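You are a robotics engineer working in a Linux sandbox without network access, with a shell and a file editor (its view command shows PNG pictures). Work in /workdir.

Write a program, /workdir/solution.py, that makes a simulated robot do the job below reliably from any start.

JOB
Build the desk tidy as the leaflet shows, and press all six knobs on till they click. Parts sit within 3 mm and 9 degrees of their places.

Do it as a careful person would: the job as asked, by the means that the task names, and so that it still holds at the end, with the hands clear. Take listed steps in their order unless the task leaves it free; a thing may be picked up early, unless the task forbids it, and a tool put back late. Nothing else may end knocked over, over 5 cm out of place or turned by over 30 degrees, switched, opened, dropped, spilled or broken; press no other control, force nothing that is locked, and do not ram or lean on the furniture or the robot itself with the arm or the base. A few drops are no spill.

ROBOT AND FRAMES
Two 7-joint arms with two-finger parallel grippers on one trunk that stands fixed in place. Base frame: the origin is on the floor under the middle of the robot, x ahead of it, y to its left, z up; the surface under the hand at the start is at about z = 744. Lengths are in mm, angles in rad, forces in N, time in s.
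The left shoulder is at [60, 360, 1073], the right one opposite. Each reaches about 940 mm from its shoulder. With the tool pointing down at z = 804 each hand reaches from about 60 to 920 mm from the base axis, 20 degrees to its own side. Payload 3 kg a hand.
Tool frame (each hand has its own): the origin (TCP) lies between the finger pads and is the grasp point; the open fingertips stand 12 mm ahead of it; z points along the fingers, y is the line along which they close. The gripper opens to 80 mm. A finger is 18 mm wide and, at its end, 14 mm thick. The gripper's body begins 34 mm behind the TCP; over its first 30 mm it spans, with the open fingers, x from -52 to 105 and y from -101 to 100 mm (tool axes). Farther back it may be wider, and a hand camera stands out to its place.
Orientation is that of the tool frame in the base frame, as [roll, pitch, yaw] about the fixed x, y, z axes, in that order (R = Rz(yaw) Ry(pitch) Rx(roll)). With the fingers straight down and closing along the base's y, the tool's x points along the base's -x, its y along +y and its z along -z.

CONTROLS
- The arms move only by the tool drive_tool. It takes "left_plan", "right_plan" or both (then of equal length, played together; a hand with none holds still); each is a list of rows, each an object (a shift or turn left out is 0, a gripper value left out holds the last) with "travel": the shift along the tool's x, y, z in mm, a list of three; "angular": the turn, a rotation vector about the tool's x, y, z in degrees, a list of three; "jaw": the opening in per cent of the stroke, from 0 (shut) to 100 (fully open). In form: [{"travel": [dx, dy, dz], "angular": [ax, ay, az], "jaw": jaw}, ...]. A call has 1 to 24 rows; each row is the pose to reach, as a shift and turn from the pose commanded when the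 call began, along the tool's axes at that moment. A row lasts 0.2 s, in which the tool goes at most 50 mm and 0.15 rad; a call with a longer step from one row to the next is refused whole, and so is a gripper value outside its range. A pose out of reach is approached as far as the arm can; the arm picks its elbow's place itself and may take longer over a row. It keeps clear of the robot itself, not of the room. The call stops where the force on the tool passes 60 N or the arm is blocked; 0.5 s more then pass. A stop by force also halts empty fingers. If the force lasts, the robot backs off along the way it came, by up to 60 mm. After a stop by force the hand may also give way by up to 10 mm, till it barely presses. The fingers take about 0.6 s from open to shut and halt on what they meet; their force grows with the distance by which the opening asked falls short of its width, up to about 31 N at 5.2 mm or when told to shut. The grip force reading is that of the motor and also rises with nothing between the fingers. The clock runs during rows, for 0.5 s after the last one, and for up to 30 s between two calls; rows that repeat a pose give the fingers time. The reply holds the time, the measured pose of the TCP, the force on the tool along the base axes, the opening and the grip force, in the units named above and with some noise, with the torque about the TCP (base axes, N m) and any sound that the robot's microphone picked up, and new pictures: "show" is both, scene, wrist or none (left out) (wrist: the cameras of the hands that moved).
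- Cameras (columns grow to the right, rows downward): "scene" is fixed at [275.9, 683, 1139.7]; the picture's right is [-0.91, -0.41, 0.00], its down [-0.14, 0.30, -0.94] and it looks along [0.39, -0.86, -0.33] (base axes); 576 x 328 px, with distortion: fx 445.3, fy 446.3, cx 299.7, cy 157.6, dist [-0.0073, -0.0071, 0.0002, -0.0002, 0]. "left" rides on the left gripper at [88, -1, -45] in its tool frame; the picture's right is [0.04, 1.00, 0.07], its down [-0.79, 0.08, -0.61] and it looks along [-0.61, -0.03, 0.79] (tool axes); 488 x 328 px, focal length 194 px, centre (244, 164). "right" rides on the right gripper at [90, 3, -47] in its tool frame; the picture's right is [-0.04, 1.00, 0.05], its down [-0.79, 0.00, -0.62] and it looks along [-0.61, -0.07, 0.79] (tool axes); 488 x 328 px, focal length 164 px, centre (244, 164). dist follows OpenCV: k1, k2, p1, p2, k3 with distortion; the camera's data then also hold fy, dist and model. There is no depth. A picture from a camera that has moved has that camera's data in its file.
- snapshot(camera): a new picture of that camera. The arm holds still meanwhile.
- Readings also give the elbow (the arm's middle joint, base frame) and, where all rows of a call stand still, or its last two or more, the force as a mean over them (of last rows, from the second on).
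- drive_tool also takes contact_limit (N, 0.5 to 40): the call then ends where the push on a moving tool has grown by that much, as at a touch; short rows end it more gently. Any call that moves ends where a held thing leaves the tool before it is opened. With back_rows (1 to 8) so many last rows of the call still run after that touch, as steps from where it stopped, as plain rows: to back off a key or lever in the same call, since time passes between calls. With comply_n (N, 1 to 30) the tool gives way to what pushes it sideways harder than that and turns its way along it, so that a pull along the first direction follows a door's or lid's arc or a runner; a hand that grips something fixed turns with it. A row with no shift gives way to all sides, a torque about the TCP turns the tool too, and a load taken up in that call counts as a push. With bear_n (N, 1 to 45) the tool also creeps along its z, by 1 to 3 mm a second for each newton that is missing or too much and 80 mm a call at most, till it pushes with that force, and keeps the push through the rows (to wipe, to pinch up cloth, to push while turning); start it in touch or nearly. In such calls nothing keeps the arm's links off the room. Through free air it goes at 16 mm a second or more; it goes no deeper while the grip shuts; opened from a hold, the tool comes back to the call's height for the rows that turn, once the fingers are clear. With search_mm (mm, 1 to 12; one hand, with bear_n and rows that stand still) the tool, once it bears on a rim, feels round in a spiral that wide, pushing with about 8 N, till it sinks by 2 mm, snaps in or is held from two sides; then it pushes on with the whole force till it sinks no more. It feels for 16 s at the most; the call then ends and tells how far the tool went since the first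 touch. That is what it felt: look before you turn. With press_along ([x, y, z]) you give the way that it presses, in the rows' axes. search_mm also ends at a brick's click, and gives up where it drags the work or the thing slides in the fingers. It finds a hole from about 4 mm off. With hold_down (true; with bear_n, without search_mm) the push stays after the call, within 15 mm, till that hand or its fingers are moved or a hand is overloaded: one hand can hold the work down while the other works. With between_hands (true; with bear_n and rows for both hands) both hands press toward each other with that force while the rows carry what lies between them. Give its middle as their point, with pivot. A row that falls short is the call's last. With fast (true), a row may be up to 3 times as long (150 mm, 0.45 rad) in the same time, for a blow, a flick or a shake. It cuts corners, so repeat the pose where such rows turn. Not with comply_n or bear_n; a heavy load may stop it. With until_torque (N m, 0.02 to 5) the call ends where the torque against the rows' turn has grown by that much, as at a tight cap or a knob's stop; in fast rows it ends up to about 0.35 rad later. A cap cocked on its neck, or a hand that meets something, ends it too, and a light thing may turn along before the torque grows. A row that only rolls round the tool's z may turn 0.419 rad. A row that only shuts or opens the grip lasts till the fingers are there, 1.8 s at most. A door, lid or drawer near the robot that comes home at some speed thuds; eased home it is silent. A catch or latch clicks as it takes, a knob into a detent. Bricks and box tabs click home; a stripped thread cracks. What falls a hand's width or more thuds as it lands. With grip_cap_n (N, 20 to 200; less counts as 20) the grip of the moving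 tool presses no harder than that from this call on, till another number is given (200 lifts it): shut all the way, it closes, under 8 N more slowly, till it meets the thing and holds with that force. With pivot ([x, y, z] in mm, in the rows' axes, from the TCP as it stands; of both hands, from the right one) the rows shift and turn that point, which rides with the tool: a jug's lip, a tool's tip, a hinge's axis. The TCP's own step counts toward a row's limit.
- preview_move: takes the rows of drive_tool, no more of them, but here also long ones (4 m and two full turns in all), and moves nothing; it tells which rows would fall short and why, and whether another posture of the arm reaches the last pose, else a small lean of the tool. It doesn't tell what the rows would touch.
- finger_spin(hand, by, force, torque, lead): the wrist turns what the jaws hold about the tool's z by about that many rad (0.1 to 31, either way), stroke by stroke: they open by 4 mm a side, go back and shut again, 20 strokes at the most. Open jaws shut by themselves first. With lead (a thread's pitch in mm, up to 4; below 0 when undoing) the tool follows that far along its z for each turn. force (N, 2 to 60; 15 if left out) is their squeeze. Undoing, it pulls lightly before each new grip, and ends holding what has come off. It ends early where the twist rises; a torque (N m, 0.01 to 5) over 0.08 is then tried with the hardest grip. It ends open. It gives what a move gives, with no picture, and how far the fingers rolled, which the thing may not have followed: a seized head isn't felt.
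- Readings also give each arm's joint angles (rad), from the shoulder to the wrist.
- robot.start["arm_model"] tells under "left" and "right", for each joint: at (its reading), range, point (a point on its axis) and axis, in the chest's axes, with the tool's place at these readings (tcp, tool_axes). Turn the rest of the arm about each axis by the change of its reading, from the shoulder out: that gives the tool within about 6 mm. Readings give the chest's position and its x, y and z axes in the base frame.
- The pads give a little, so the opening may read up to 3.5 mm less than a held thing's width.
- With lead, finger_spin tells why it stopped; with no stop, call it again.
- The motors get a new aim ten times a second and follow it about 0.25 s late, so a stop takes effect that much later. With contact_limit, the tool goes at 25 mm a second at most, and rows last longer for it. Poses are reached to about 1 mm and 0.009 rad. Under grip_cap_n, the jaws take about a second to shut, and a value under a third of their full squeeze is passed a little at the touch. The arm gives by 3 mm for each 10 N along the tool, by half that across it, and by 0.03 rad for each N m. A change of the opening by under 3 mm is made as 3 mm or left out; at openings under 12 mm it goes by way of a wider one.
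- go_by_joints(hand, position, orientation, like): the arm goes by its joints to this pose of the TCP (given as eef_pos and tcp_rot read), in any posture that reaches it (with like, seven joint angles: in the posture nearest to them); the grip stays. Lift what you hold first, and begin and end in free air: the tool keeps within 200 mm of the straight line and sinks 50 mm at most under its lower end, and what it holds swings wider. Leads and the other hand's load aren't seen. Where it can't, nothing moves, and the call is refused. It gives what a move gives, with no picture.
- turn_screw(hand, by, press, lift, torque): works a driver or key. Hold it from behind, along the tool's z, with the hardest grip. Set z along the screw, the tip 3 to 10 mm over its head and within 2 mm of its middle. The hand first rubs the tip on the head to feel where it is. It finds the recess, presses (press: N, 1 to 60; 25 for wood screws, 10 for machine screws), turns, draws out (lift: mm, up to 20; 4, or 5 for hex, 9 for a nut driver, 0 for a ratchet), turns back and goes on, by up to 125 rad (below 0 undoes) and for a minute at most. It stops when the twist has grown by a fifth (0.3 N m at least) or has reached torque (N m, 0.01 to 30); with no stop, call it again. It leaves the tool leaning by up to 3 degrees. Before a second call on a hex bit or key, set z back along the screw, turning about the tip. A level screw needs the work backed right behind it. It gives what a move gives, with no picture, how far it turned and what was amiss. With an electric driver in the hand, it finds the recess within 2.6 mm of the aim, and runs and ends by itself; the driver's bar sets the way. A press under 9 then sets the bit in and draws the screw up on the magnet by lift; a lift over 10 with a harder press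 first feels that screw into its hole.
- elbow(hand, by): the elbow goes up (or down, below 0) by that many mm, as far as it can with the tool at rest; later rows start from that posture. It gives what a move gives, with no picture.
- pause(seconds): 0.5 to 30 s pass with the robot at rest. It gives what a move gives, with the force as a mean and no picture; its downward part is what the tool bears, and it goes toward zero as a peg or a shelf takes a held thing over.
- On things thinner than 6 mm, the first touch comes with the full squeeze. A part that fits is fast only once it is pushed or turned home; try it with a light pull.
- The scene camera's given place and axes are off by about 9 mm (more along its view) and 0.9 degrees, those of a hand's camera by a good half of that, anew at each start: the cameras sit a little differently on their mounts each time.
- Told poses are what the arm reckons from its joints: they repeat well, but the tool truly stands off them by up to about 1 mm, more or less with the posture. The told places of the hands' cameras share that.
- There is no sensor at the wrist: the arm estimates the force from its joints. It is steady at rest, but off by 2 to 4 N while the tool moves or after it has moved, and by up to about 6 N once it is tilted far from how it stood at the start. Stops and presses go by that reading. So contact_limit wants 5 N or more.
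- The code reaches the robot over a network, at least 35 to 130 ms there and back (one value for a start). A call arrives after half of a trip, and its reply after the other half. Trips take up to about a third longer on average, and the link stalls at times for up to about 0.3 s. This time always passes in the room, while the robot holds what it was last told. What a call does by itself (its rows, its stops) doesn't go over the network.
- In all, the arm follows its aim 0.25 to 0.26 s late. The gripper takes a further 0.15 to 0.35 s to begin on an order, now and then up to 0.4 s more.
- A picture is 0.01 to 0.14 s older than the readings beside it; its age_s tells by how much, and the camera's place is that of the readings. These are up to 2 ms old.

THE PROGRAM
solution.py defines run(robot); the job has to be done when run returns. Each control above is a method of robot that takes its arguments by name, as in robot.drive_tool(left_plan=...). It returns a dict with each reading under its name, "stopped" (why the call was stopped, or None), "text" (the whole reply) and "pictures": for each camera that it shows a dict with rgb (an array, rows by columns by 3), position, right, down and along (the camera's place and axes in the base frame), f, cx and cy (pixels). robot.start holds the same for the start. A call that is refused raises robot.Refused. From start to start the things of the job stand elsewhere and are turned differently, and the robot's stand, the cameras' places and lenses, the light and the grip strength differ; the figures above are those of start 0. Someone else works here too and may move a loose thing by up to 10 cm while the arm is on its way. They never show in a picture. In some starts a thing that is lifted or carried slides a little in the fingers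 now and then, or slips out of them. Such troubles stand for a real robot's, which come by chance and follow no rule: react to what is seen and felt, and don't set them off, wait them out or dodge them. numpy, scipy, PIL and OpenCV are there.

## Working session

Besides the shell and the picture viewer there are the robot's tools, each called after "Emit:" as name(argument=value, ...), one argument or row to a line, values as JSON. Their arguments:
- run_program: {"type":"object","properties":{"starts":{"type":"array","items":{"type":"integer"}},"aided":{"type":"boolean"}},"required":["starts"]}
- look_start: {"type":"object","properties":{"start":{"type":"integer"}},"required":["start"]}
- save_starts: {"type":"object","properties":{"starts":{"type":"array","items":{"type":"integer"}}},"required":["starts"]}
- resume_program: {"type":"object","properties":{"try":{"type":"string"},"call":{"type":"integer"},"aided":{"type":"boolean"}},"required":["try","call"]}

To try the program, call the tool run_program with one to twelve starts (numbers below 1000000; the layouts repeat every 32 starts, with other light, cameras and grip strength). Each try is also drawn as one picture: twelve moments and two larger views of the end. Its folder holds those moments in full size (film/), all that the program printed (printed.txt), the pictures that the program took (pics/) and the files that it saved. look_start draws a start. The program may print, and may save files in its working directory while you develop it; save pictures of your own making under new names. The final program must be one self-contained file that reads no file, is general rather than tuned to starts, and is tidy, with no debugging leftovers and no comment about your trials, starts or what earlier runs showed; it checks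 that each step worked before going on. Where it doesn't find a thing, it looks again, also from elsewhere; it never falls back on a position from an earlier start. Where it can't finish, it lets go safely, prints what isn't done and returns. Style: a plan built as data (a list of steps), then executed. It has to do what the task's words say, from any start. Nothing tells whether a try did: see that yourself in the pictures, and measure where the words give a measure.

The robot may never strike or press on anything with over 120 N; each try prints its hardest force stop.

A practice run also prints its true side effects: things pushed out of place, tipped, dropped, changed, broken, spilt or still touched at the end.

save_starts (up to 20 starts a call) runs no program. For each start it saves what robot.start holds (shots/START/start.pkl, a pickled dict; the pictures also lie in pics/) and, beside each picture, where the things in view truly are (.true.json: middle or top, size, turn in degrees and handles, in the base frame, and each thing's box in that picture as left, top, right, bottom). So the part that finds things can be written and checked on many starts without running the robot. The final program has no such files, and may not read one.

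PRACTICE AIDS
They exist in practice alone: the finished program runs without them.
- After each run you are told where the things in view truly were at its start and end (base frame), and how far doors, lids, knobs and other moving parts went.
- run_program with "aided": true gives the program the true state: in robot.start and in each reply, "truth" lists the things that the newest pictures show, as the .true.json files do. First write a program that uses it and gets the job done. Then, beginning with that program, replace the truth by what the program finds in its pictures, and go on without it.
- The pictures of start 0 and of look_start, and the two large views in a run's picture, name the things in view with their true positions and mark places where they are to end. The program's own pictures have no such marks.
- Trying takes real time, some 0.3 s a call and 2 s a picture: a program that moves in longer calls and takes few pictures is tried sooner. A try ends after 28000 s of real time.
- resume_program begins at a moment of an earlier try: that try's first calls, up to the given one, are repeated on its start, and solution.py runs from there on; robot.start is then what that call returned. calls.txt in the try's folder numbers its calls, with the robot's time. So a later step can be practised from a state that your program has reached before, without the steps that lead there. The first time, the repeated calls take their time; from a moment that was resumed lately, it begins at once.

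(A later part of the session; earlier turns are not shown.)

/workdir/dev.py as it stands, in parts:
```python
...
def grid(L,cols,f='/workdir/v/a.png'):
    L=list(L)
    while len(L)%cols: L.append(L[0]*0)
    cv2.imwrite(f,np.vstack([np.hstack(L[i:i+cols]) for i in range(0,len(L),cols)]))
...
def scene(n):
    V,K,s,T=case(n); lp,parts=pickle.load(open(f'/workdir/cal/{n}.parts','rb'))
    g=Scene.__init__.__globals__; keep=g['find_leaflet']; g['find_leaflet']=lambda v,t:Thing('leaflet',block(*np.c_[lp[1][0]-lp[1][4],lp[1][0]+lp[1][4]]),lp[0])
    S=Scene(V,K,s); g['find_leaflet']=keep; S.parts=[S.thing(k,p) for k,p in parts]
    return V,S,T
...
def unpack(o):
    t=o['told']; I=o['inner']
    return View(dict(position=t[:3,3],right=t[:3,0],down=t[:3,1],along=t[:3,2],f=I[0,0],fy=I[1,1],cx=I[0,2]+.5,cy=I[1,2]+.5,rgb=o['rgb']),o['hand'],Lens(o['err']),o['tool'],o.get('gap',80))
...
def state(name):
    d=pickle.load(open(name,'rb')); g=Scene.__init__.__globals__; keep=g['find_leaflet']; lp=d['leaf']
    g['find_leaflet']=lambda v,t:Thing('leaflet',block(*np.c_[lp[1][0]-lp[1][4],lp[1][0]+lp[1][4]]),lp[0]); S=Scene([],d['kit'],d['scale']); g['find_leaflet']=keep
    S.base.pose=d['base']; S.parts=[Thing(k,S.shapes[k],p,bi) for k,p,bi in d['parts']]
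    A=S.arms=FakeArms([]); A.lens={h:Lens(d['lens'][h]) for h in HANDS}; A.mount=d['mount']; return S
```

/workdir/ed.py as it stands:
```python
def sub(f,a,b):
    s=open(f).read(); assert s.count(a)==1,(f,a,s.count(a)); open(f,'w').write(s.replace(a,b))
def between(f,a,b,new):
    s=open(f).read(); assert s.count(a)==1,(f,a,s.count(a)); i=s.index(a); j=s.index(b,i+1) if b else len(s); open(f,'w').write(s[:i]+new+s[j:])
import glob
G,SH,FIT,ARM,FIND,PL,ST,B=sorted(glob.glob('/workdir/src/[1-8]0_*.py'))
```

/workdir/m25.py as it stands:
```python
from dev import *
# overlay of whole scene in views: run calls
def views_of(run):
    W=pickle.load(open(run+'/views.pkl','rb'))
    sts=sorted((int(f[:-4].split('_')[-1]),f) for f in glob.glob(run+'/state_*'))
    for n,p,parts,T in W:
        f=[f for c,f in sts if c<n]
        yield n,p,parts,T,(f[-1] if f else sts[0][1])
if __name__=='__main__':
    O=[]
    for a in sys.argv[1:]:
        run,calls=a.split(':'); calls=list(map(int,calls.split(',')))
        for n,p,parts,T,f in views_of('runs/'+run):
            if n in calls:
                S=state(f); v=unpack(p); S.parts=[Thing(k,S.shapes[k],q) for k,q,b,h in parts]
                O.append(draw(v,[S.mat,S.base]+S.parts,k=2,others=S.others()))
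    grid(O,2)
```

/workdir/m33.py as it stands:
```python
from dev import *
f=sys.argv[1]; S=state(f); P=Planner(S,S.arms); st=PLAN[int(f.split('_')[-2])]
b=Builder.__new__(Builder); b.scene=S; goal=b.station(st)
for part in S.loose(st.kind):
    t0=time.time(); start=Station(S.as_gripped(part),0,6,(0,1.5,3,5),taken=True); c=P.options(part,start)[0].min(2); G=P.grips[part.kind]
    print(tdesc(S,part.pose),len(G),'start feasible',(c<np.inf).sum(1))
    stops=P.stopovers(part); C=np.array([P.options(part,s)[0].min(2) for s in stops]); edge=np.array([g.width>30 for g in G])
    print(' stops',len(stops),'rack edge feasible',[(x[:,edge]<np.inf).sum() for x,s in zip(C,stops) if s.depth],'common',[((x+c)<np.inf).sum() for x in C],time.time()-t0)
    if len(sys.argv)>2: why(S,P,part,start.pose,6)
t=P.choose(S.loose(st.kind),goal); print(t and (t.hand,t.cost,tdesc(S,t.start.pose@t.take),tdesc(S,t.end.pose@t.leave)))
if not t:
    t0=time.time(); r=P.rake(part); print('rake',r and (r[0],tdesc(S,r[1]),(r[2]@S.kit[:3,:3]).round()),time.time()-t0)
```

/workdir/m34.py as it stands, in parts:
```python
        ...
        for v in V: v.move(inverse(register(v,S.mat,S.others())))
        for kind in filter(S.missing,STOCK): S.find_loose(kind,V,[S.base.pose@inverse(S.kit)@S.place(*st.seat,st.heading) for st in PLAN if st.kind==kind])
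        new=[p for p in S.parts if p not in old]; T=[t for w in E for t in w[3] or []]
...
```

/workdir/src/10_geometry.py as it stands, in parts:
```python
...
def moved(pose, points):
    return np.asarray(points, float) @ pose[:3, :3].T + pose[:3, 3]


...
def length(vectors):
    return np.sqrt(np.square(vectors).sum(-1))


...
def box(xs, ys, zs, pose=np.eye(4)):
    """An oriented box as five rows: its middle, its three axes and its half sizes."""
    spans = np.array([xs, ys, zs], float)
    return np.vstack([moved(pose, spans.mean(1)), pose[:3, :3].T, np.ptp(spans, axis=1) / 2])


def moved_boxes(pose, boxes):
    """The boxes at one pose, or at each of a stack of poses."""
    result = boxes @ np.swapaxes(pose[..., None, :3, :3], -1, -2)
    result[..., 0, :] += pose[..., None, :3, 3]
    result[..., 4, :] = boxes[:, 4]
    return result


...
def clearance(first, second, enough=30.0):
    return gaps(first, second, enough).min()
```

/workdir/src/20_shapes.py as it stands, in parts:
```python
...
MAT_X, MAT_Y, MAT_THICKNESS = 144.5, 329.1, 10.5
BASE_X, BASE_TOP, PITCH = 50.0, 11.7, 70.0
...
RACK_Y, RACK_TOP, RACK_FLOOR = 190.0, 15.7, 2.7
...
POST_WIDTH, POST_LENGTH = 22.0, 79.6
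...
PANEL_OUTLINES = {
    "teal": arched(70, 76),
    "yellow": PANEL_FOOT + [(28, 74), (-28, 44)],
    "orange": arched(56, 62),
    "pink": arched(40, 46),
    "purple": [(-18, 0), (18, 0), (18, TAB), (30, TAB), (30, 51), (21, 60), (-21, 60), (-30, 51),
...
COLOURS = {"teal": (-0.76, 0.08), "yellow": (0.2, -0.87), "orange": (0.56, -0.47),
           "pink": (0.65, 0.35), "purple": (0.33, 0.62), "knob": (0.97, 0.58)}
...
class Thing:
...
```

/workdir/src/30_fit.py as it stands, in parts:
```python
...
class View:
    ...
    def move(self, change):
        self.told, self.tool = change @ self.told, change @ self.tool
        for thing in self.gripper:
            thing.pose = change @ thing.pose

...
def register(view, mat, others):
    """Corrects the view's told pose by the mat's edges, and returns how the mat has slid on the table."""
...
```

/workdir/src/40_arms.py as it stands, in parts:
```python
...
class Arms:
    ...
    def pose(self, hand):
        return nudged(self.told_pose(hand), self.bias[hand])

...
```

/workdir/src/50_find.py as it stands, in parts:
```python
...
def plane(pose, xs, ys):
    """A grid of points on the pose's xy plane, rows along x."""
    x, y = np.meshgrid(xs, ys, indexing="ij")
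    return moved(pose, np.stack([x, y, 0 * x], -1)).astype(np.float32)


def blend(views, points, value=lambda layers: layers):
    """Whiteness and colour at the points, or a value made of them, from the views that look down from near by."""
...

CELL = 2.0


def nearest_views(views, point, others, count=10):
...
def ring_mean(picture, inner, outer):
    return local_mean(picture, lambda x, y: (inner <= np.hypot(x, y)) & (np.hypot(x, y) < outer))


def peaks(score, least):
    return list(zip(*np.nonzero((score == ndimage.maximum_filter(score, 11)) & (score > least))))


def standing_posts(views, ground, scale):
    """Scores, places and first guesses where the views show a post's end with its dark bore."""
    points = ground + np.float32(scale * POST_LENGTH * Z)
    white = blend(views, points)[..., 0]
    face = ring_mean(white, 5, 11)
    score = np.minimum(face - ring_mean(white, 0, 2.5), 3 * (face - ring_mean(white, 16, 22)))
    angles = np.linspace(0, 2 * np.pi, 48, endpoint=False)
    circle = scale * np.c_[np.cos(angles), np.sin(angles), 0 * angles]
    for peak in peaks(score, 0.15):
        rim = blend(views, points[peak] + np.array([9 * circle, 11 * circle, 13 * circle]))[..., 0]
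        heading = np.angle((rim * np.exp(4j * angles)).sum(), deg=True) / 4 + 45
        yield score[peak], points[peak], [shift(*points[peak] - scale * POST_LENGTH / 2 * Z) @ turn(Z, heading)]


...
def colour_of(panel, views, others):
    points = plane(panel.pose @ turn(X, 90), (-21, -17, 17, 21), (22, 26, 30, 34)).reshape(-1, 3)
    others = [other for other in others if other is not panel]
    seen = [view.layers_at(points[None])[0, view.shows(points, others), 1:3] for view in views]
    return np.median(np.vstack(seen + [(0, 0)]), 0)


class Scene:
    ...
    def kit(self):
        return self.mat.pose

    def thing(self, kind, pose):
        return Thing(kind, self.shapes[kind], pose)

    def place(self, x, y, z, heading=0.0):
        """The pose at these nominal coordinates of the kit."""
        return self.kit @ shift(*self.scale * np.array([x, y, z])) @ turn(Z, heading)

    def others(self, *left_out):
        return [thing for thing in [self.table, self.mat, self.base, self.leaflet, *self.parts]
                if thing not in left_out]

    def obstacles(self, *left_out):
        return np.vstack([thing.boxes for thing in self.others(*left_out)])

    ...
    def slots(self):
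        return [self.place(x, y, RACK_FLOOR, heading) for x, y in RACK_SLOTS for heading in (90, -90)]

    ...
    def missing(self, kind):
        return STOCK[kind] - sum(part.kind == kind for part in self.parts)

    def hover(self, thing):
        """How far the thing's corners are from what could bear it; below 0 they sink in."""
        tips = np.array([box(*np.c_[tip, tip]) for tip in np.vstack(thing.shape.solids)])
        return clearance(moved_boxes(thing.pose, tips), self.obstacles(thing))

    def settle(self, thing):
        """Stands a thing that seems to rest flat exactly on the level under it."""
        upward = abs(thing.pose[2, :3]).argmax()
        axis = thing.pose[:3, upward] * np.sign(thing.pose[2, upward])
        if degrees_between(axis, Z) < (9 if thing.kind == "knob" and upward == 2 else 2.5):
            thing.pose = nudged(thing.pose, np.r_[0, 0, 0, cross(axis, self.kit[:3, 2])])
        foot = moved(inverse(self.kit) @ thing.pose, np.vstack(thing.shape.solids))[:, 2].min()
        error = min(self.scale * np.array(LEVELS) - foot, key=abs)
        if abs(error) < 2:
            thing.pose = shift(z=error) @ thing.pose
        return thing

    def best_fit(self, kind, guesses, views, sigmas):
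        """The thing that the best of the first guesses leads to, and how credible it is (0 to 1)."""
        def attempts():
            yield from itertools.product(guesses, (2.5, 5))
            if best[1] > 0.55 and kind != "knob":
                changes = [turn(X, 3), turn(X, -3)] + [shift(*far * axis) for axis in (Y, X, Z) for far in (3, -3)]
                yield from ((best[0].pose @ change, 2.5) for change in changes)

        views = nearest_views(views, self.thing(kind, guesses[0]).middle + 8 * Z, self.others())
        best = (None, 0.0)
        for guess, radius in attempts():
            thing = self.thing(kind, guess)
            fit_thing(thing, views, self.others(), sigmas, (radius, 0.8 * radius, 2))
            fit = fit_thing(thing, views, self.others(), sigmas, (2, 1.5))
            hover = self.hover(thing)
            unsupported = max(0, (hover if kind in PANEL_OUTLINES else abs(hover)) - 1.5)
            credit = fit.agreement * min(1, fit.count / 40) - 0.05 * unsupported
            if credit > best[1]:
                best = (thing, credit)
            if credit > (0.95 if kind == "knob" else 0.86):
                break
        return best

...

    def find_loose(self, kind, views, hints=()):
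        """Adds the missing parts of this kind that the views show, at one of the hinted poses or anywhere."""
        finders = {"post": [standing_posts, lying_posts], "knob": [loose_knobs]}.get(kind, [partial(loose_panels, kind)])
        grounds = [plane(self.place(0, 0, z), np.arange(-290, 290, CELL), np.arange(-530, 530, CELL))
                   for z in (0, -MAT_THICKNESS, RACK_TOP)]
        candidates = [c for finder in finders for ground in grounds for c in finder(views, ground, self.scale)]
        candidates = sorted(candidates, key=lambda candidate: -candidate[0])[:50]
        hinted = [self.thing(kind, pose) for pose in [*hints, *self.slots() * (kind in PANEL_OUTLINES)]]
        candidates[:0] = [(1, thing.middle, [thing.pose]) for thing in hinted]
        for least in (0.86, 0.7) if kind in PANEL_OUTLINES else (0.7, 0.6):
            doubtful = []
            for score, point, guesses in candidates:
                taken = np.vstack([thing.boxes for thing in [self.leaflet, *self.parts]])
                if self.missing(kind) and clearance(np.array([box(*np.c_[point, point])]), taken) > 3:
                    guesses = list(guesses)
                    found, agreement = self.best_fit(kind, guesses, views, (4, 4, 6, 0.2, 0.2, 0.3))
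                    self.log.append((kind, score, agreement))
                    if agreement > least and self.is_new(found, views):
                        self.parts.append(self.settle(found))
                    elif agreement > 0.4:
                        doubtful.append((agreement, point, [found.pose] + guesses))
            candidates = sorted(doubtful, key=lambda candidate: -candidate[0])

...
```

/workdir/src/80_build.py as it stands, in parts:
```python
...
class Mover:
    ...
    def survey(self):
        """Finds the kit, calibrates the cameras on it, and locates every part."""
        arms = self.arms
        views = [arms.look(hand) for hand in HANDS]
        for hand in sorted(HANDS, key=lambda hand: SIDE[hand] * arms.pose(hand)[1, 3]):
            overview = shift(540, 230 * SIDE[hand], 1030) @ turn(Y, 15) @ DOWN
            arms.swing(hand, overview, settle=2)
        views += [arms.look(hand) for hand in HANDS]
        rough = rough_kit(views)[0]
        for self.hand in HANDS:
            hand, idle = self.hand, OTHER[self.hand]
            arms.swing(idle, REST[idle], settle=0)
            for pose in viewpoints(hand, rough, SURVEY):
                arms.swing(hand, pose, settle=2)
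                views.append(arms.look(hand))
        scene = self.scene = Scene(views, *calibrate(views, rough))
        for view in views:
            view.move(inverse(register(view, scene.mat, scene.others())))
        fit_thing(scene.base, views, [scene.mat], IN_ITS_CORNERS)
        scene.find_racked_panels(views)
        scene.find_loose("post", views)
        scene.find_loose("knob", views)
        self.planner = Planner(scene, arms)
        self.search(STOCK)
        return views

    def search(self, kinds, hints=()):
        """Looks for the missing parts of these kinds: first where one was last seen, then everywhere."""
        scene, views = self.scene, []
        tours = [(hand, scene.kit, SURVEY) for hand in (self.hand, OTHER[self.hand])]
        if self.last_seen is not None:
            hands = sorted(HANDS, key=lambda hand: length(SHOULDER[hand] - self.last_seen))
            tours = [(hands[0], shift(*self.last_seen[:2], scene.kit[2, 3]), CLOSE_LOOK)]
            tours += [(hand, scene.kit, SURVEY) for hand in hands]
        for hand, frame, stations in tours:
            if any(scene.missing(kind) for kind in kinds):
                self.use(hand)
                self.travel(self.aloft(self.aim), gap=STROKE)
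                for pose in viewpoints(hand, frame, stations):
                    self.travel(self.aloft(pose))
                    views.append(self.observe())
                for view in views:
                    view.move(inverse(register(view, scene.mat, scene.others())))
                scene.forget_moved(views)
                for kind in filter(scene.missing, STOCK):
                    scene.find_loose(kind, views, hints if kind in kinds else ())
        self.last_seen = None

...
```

View /workdir/v/a.png

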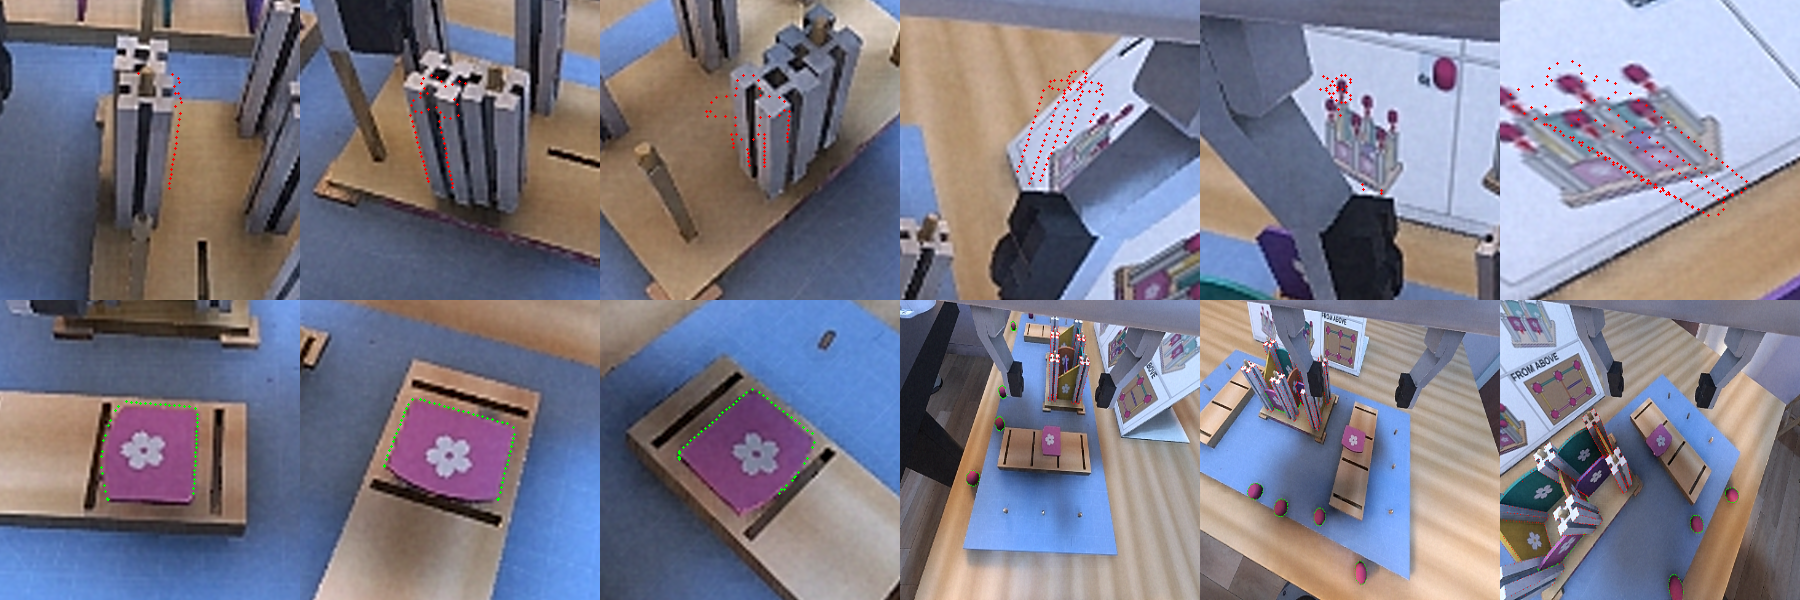

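```bash
cd /workdir && cat > m36.py <<'E'
from m25 import *
def episode(run,lo,hi=None,n=5):
    E=[w for w in views_of('runs/'+run) if lo<w[0]][:n]
    S=state(E[0][4]); S.parts=[Thing(k,S.shapes[k],q,b) for k,q,b,h in E[0][2]]; V=[unpack(w[1]) for w in E]
    for v in V: v.move(inverse(register(v,S.mat,S.others())))
    return S,V,[t for w in E for t in w[3] or []]
def pdesc(S,p): return '%s@%s z%s y%s'%(p.kind,(moved(inverse(S.kit),p.middle)/S.scale).round().astype(int).tolist(),(p.pose[:3,2]@S.kit[:3,:3]).round(1).tolist(),round(abs(p.pose[2,1]),2))
if __name__=='__main__':
    S,V,T=episode(sys.argv[1],int(sys.argv[2])); kind=sys.argv[3]; bf=S.best_fit; k=[0]
    def g(kind,G,*a):
        f,c=bf(kind,G,*a); t=S.thing(kind,G[0])
        if min(length(x['centre']-t.middle) for x in T if kind in x['name'])<25 and k[0]<8 and (len(G)>1 or kind=='post'): k[0]+=1; print([pdesc(S,S.thing(kind,x))[4:] for x in G[::4]],'->',f and pdesc(S,f),round(c,2))
        return f,c
    S.best_fit=g; S.find_loose(kind,V)
E
python m36.py 023_start3 640 pink; python m36.py 023_start3 170 post;  python m36.py 023_start3 188 post
```

```text
['@[13, -175, 19] z[-1.0, 0.0, -0.0] y1.0', '@[13, -175, 18] z[-1.0, 0.0, -0.0] y1.0'] -> pink@[13, -175, 17] z[-1.0, 0.0, -0.0] y1.0 0.98
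['@[13, -175, 19] z[-1.0, -0.0, 0.0] y1.0', '@[13, -175, 19] z[-1.0, -0.0, -0.0] y1.0'] -> pink@[13, -175, 17] z[-1.0, 0.0, -0.0] y1.0 0.98
['@[13, -175, 19] z[-1.0, 0.0, -0.0] y1.0', '@[13, -175, 19] z[-1.0, 0.0, 0.0] y1.0'] -> pink@[13, -175, 17] z[-1.0, 0.0, -0.0] y1.0 0.98
['@[13, -175, 19] z[-1.0, -0.0, -0.0] y1.0', '@[13, -175, 19] z[-1.0, -0.0, 0.0] y1.0'] -> pink@[13, -175, 17] z[-1.0, 0.0, -0.0] y1.0 0.98
['@[13, -175, 19] z[-1.0, -0.0, 0.0] y1.0', '@[13, -175, 18] z[-1.0, 0.0, -0.0] y1.0'] -> pink@[13, -175, 17] z[-1.0, 0.0, -0.0] y1.0 0.98
['@[13, -175, 19] z[-1.0, -0.0, -0.0] y1.0', '@[13, -175, 19] z[-1.0, -0.0, -0.0] y1.0'] -> pink@[13, -175, 17] z[-1.0, 0.0, -0.0] y1.0 0.98
['@[15, -174, 9] z[-1.0, 0.1, -0.3] y0.94', '@[16, -174, 9] z[0.9, -0.0, 0.3] y0.93'] -> pink@[13, -175, 17] z[-1.0, -0.0, -0.0] y1.0 0.98
['@[14, -175, 19] z[1.0, -0.0, 0.1] y1.0', '@[13, -175, 19] z[-1.0, -0.0, 0.0] y1.0'] -> pink@[13, -175, 17] z[-1.0, 0.0, -0.0] y1.0 0.98
['@[84, 69, 56] z[0.0, -0.0, 1.0] y0.0'] -> None 0.0
['@[84, 0, 55] z[0.0, -0.0, 1.0] y0.0'] -> None 0.0
['@[84, -55, 55] z[0.0, -0.0, 1.0] y0.0'] -> post@[84, -55, 54] z[0.0, -0.0, 1.0] y0.03 0.54
['@[2, 25, 40] z[0.0, -0.0, 1.0] y0.0'] -> post@[2, 26, 43] z[-0.0, -0.0, 1.0] y0.0 0.51
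['@[17, 29, 40] z[0.0, -0.0, 1.0] y0.0'] -> post@[19, 29, 40] z[-0.1, -0.0, 1.0] y0.05 0.58
['@[93, -17, 55] z[0.0, -0.0, 1.0] y0.0'] -> post@[94, -16, 56] z[-0.1, -0.0, 1.0] y0.01 0.46
['@[17, 32, 29] z[0.0, -0.0, 1.0] y0.0'] -> post@[20, 29, 31] z[-0.0, -0.0, 1.0] y0.01 0.61
['@[20, 29, 31] z[-0.0, -0.0, 1.0] y0.01'] -> post@[20, 29, 31] z[0.0, -0.0, 1.0] y0.0 0.61
['@[84, 69, 55] z[0.0, -0.0, 1.0] y0.0'] -> None 0.0
```

```bash
cd /workdir && python - <<'E'
from m36 import *
O=[]
for lo in (170,188):
    S,V,T=episode('023_start3',lo)
    for z in (11.7,15.7):
        pts=plane(S.place(0,0,z+POST_LENGTH),np.arange(-40,120,CELL),np.arange(-100,100,CELL))
        w=blend(V,pts)[...,0]; face=ring_mean(w,5,11); a=face-ring_mean(w,0,2.5); b=3*(face-ring_mean(w,16,22))
        sc=np.minimum(a,b)
        print(lo,z,[((moved(inverse(S.kit),pts[p])[:2]/S.scale).round().tolist(),round(float(a[p]),2),round(float(b[p]),2)) for p in peaks(sc,.15) if abs(p[0]-26)<10 and abs(p[1]-61)<10])
        O.append(cv2.resize((128+200*w).clip(0,255).astype('u1'),None,fx=4,fy=4))
grid(O,4)
E
```

```text
170 11.7 [([-4.0, 11.0], 0.24, 0.2), ([13.0, 25.0], 0.98, 0.41), ([29.0, 27.0], 0.29, 0.17)]
170 15.7 [([-2.0, 27.0], 0.24, 0.31), ([11.0, 36.0], 0.34, 0.24), ([13.0, 21.0], 0.33, 0.24), ([29.0, 27.0], 0.19, 0.16)]
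188 11.7 [([-2.0, 25.0], 0.4, 0.49), ([27.0, 21.0], 0.18, 0.57)]
188 15.7 [([-2.0, 25.0], 0.29, 0.38)]
```

View /workdir/v/a.png

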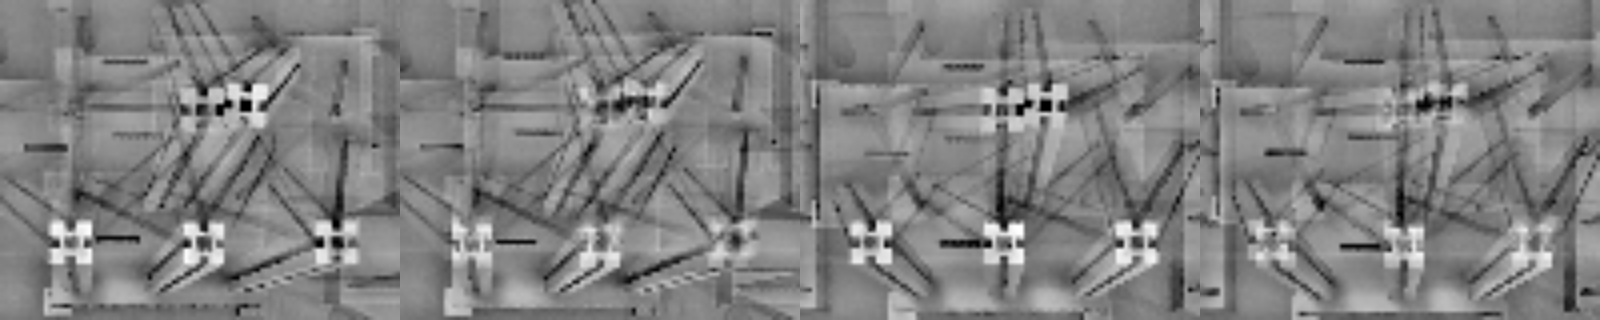

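```bash
cd /workdir && python - <<'E'
from ed import *
sub(FIND,'''    score = np.minimum(face - ring_mean(white, 0, 2.5), 3 * (face - ring_mean(white, 16, 22)))
''','''    bore = face - ring_mean(white, 0, 2.5)
    score = np.minimum(bore, 0.4 * bore + 3 * (face - ring_mean(white, 16, 22)))
''')
between(FIND,'    def hover(self','    def settle(','''    def hover(self, thing):
        """How far the thing's edges are from what could bear it; below 0 they sink in."""
        tips = np.vstack([np.vstack(thing.shape.solids) * (1, 1, share) for share in (1, 0.7, 0.4, 0.1)])
        tips = np.array([box(*np.c_[tip, tip]) for tip in tips])
        return clearance(moved_boxes(thing.pose, tips), self.obstacles(thing, self.leaflet))

''')
between(FIND,'    def find_loose(self',None,'''    def candidates(self, kind, views, hints):
        """Places with first guesses for a part of this kind: the hinted poses, then the likeliest in the views."""
        for pose in [*hints, *self.slots() * (kind in PANEL_OUTLINES)]:
            yield self.thing(kind, pose).middle, [pose]
        finders = {"post": [standing_posts, lying_posts], "knob": [loose_knobs]}.get(kind, [partial(loose_panels, kind)])
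        grounds = [plane(self.place(0, 0, z), np.arange(-290, 290, CELL), np.arange(-530, 530, CELL))
                   for z in (0, -MAT_THICKNESS, BASE_TOP, RACK_TOP)]
        found = [c for finder in finders for ground in grounds for c in finder(views, ground, self.scale) if self.vacant(c[1])]
        for _, point, guesses in sorted(found, key=lambda candidate: -candidate[0])[:60]:
            yield point, guesses

    def vacant(self, point):
        taken = np.vstack([thing.boxes for thing in [self.leaflet, *self.parts]])
        return clearance(np.array([box(*np.c_[point, point])]), taken) > 3

    def find_loose(self, kind, views, least, hints=()):
        """Adds the missing parts of this kind that the views show for sure, or else with the least credit."""
        doubtful = []
        for point, guesses in self.candidates(kind, views, hints):
            if self.vacant(point):
                found, credit = self.best_fit(kind, list(guesses), views, (4, 4, 6, 0.2, 0.2, 0.3))
                self.log.append((kind, 0, credit))
                if credit > SURE:
                    self.add_if_new(found, views)
                elif credit > least:
                    doubtful.append((credit, found))
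            if not self.missing(kind):
                return
        for _, found in sorted(doubtful, key=lambda one: -one[0]):
            self.add_if_new(found, views)

    def add_if_new(self, thing, views):
        """Adds the thing if it can be a part of its kind that is not known yet."""
        if thing.kind in PANEL_OUTLINES and length(colour_of(thing, views, self.others()) - COLOURS[thing.kind]) > 0.5:
            return
        if self.missing(thing.kind) and all(length(thing.middle - other.middle) > 8 and clearance(thing.boxes, other.boxes) > -6
                                            for other in [self.leaflet, *self.parts]):
            self.parts.append(self.settle(thing))


''')
sub(FIND,'CELL = 2.0\n','CELL = 2.0\nSURE = 0.85\n')
sub(FIND,'else 0.86):','else SURE):')
sub(B,'''        scene.find_loose("post", views)
        scene.find_loose("knob", views)
''','''        scene.find_loose("post", views, 0.65)
        scene.find_loose("knob", views, 0.65)
''')
sub(B,'        for hand, frame, stations in tours:\n','        for (hand, frame, stations), least in zip(tours, (0.78, 0.72, 0.6)[-len(tours):]):\n')
sub(B,'scene.find_loose(kind, views, hints if','scene.find_loose(kind, views, least, hints if')
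sub('m34.py','S.find_loose(kind,V,','S.find_loose(kind,V,.78,')
sub('m36.py','S.find_loose(kind,V)','S.find_loose(kind,V,.78)')
E
cat m11.py; python m34.py 023_start3:170,188,619,640; python m33.py $(ls runs/023_start12/state_0_*) 1 | grep -A10 "^.189"
```

```text
from dev import *
for n in [int(a) for a in sys.argv[1:]] or CASES:
    V,K,s,T=case(n); t=time.time()
    S=Scene(V,K,s); [v.move(inverse(register(v,S.mat,S.others()))) for v in V]; t1=time.time(); S.find_racked_panels(V); t2=time.time(); S.find_loose('post',V); t3=time.time(); S.find_loose('knob',V)
    print(n,np.diff([t,t1,t2,t3,time.time()]).round(1),'leaf',moved(inverse(K),S.leaflet.position)[:2].round(),S.leaflet.shape.boxes[0,4,1].round(),'missing',{k:S.missing(k) for k in STOCK if S.missing(k)},'panel min %.2f'%min(a for k,_,a in S.log[:8]),' '.join('%s%.1f:%d'%(k[0],sc,a*100) for k,sc,a in S.log[8:]))
    for t in T:
        k=t['name'].split()[0]; k={'grooved':'post','raspberry':'knob'}.get(k,k)
        p=min((p for p in S.parts if p.kind==k),key=lambda p:length(p.position-t['centre'])); e=(p.position-t['centre'])[:3 if k in('post','knob') else 2]
        dy=(np.degrees(np.arctan2(p.pose[1,0],p.pose[0,0]))-t['yaw']+180)%360-180 if k=='yellow' else 0
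        dt=abs(degrees_between(p.pose[:3,2],Z)-t['tilt']) if k=='knob' else 0
        if length(e)>2 or abs(dy)>5 or dt>7: print('   BAD',k,e,dy,dt,t['tilt'])
    pickle.dump(((S.leaflet.pose,S.leaflet.shape.boxes[0]),[(p.kind,p.pose) for p in S.parts]),open(f'cal/{n}.parts','wb'))
023_start3 170 2s [] [('post@[12, 23, 52] z[-0.0, 0.0, 1.0] y0.0', 1.1, False)] 3 [(0.0, 0.93)]
023_start3 188 3s [] [('post@[12, 23, 52] z[-0.0, 0.0, 1.0] y0.0', 0.7, False)] 9 [(0.0, 0.96)]
023_start3 619 3s [] [('pink@[56, -190, 18] z[-1.0, -0.0, 0.0] y1.0', 0.5, 0.2)] 18 [(0.0, 0.71), (0.0, 0.66), (0.0, 0.66), (0.0, 0.66), (0.0, 0.89)]
023_start3 640 2s [] [('pink@[13, -175, 18] z[-1.0, 0.0, -0.0] y1.0', 0.4, 0.24)] 18 [(0.0, 0.6), (0.0, 0.52), (0.0, 0.52), (0.0, 0.74), (0.0, 0.98)]
[189, 25, 1] lean90 hd0 149 start feasible [0 0]
 stops 15 rack edge feasible [] common [np.int64(0), np.int64(0), np.int64(0), np.int64(0), np.int64(0), np.int64(0), np.int64(0), np.int64(0), np.int64(0), np.int64(0), np.int64(0), np.int64(0), np.int64(0), np.int64(0), np.int64(0)] 0.6701693534851074
     right [167, 25, 6] lean20 hd0 [712. -11.  39.  28.] -4.4 9 base
     right [154, 25, 6] lean-20 hd179 [ 701.  -12.   35. -150.] -13.6 9 base
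     right [154, 25, 6] lean20 hd0 [701. -12.  35.  30.] -13.6 9 base
     right [169, 25, 1] lean20 hd0 [716. -11.  41.  27.] -4.6 11 base
     right [155, 25, 6] lean10 hd0 [725.  -4.  58.  22.] 2.5 3 mat
     right [156, 25, 1] lean-20 hd179 [ 704.  -12.   35. -151.] -16.6 9 base
     right [156, 25, 1] lean20 hd0 [704. -12.  35.  29.] -16.6 9 base
     right [183, 25, 6] lean30 hd0 [709. -22.  27.  36.] -17.5 11 base
[-116, -329, 39] lean179 hd66 149 start feasible [ 0 77]
```

```bash
cd /workdir && wc -l src/*.py && ls
```

```text
  150 src/10_geometry.py
  210 src/20_shapes.py
  214 src/30_fit.py
  218 src/40_arms.py
  411 src/50_find.py
  310 src/60_plan.py
   33 src/70_steps.py
  485 src/80_build.py
   12 src/99_run.py
 2043 total
ba.py
br.py
brief.sh
build.py
c1
cal
cal_all.py
dev.py
ed.py
kits.py
lastlog.sh
lg.py
lib0.py
m10.py
m11.py
m12.py
m13.py
m14.py
m15.py
m16.py
m17.py
m18.py
m19.py
m2.py
m20.py
m21.py
m22.py
m23.py
m24.py
m25.py
m26.py
m27.py
m28.py
m29.py
m3.py
m30.py
m31.py
m32.py
m33.py
m34.py
m35.py
m36.py
m4.py
m5.py
m6.py
m7.py
m8.py
m9.py
meas.py
mk.sh
mont.py
pics
runs
shots
solution.py
src
src_bak1
src_bak2
start0
surv.py
t_collect.py
t_common.py
t_creep.py
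t_elbow.py
t_knob.py
t_knob2.py
t_main.py
t_show.py
t_spin.py
up.py
v
```

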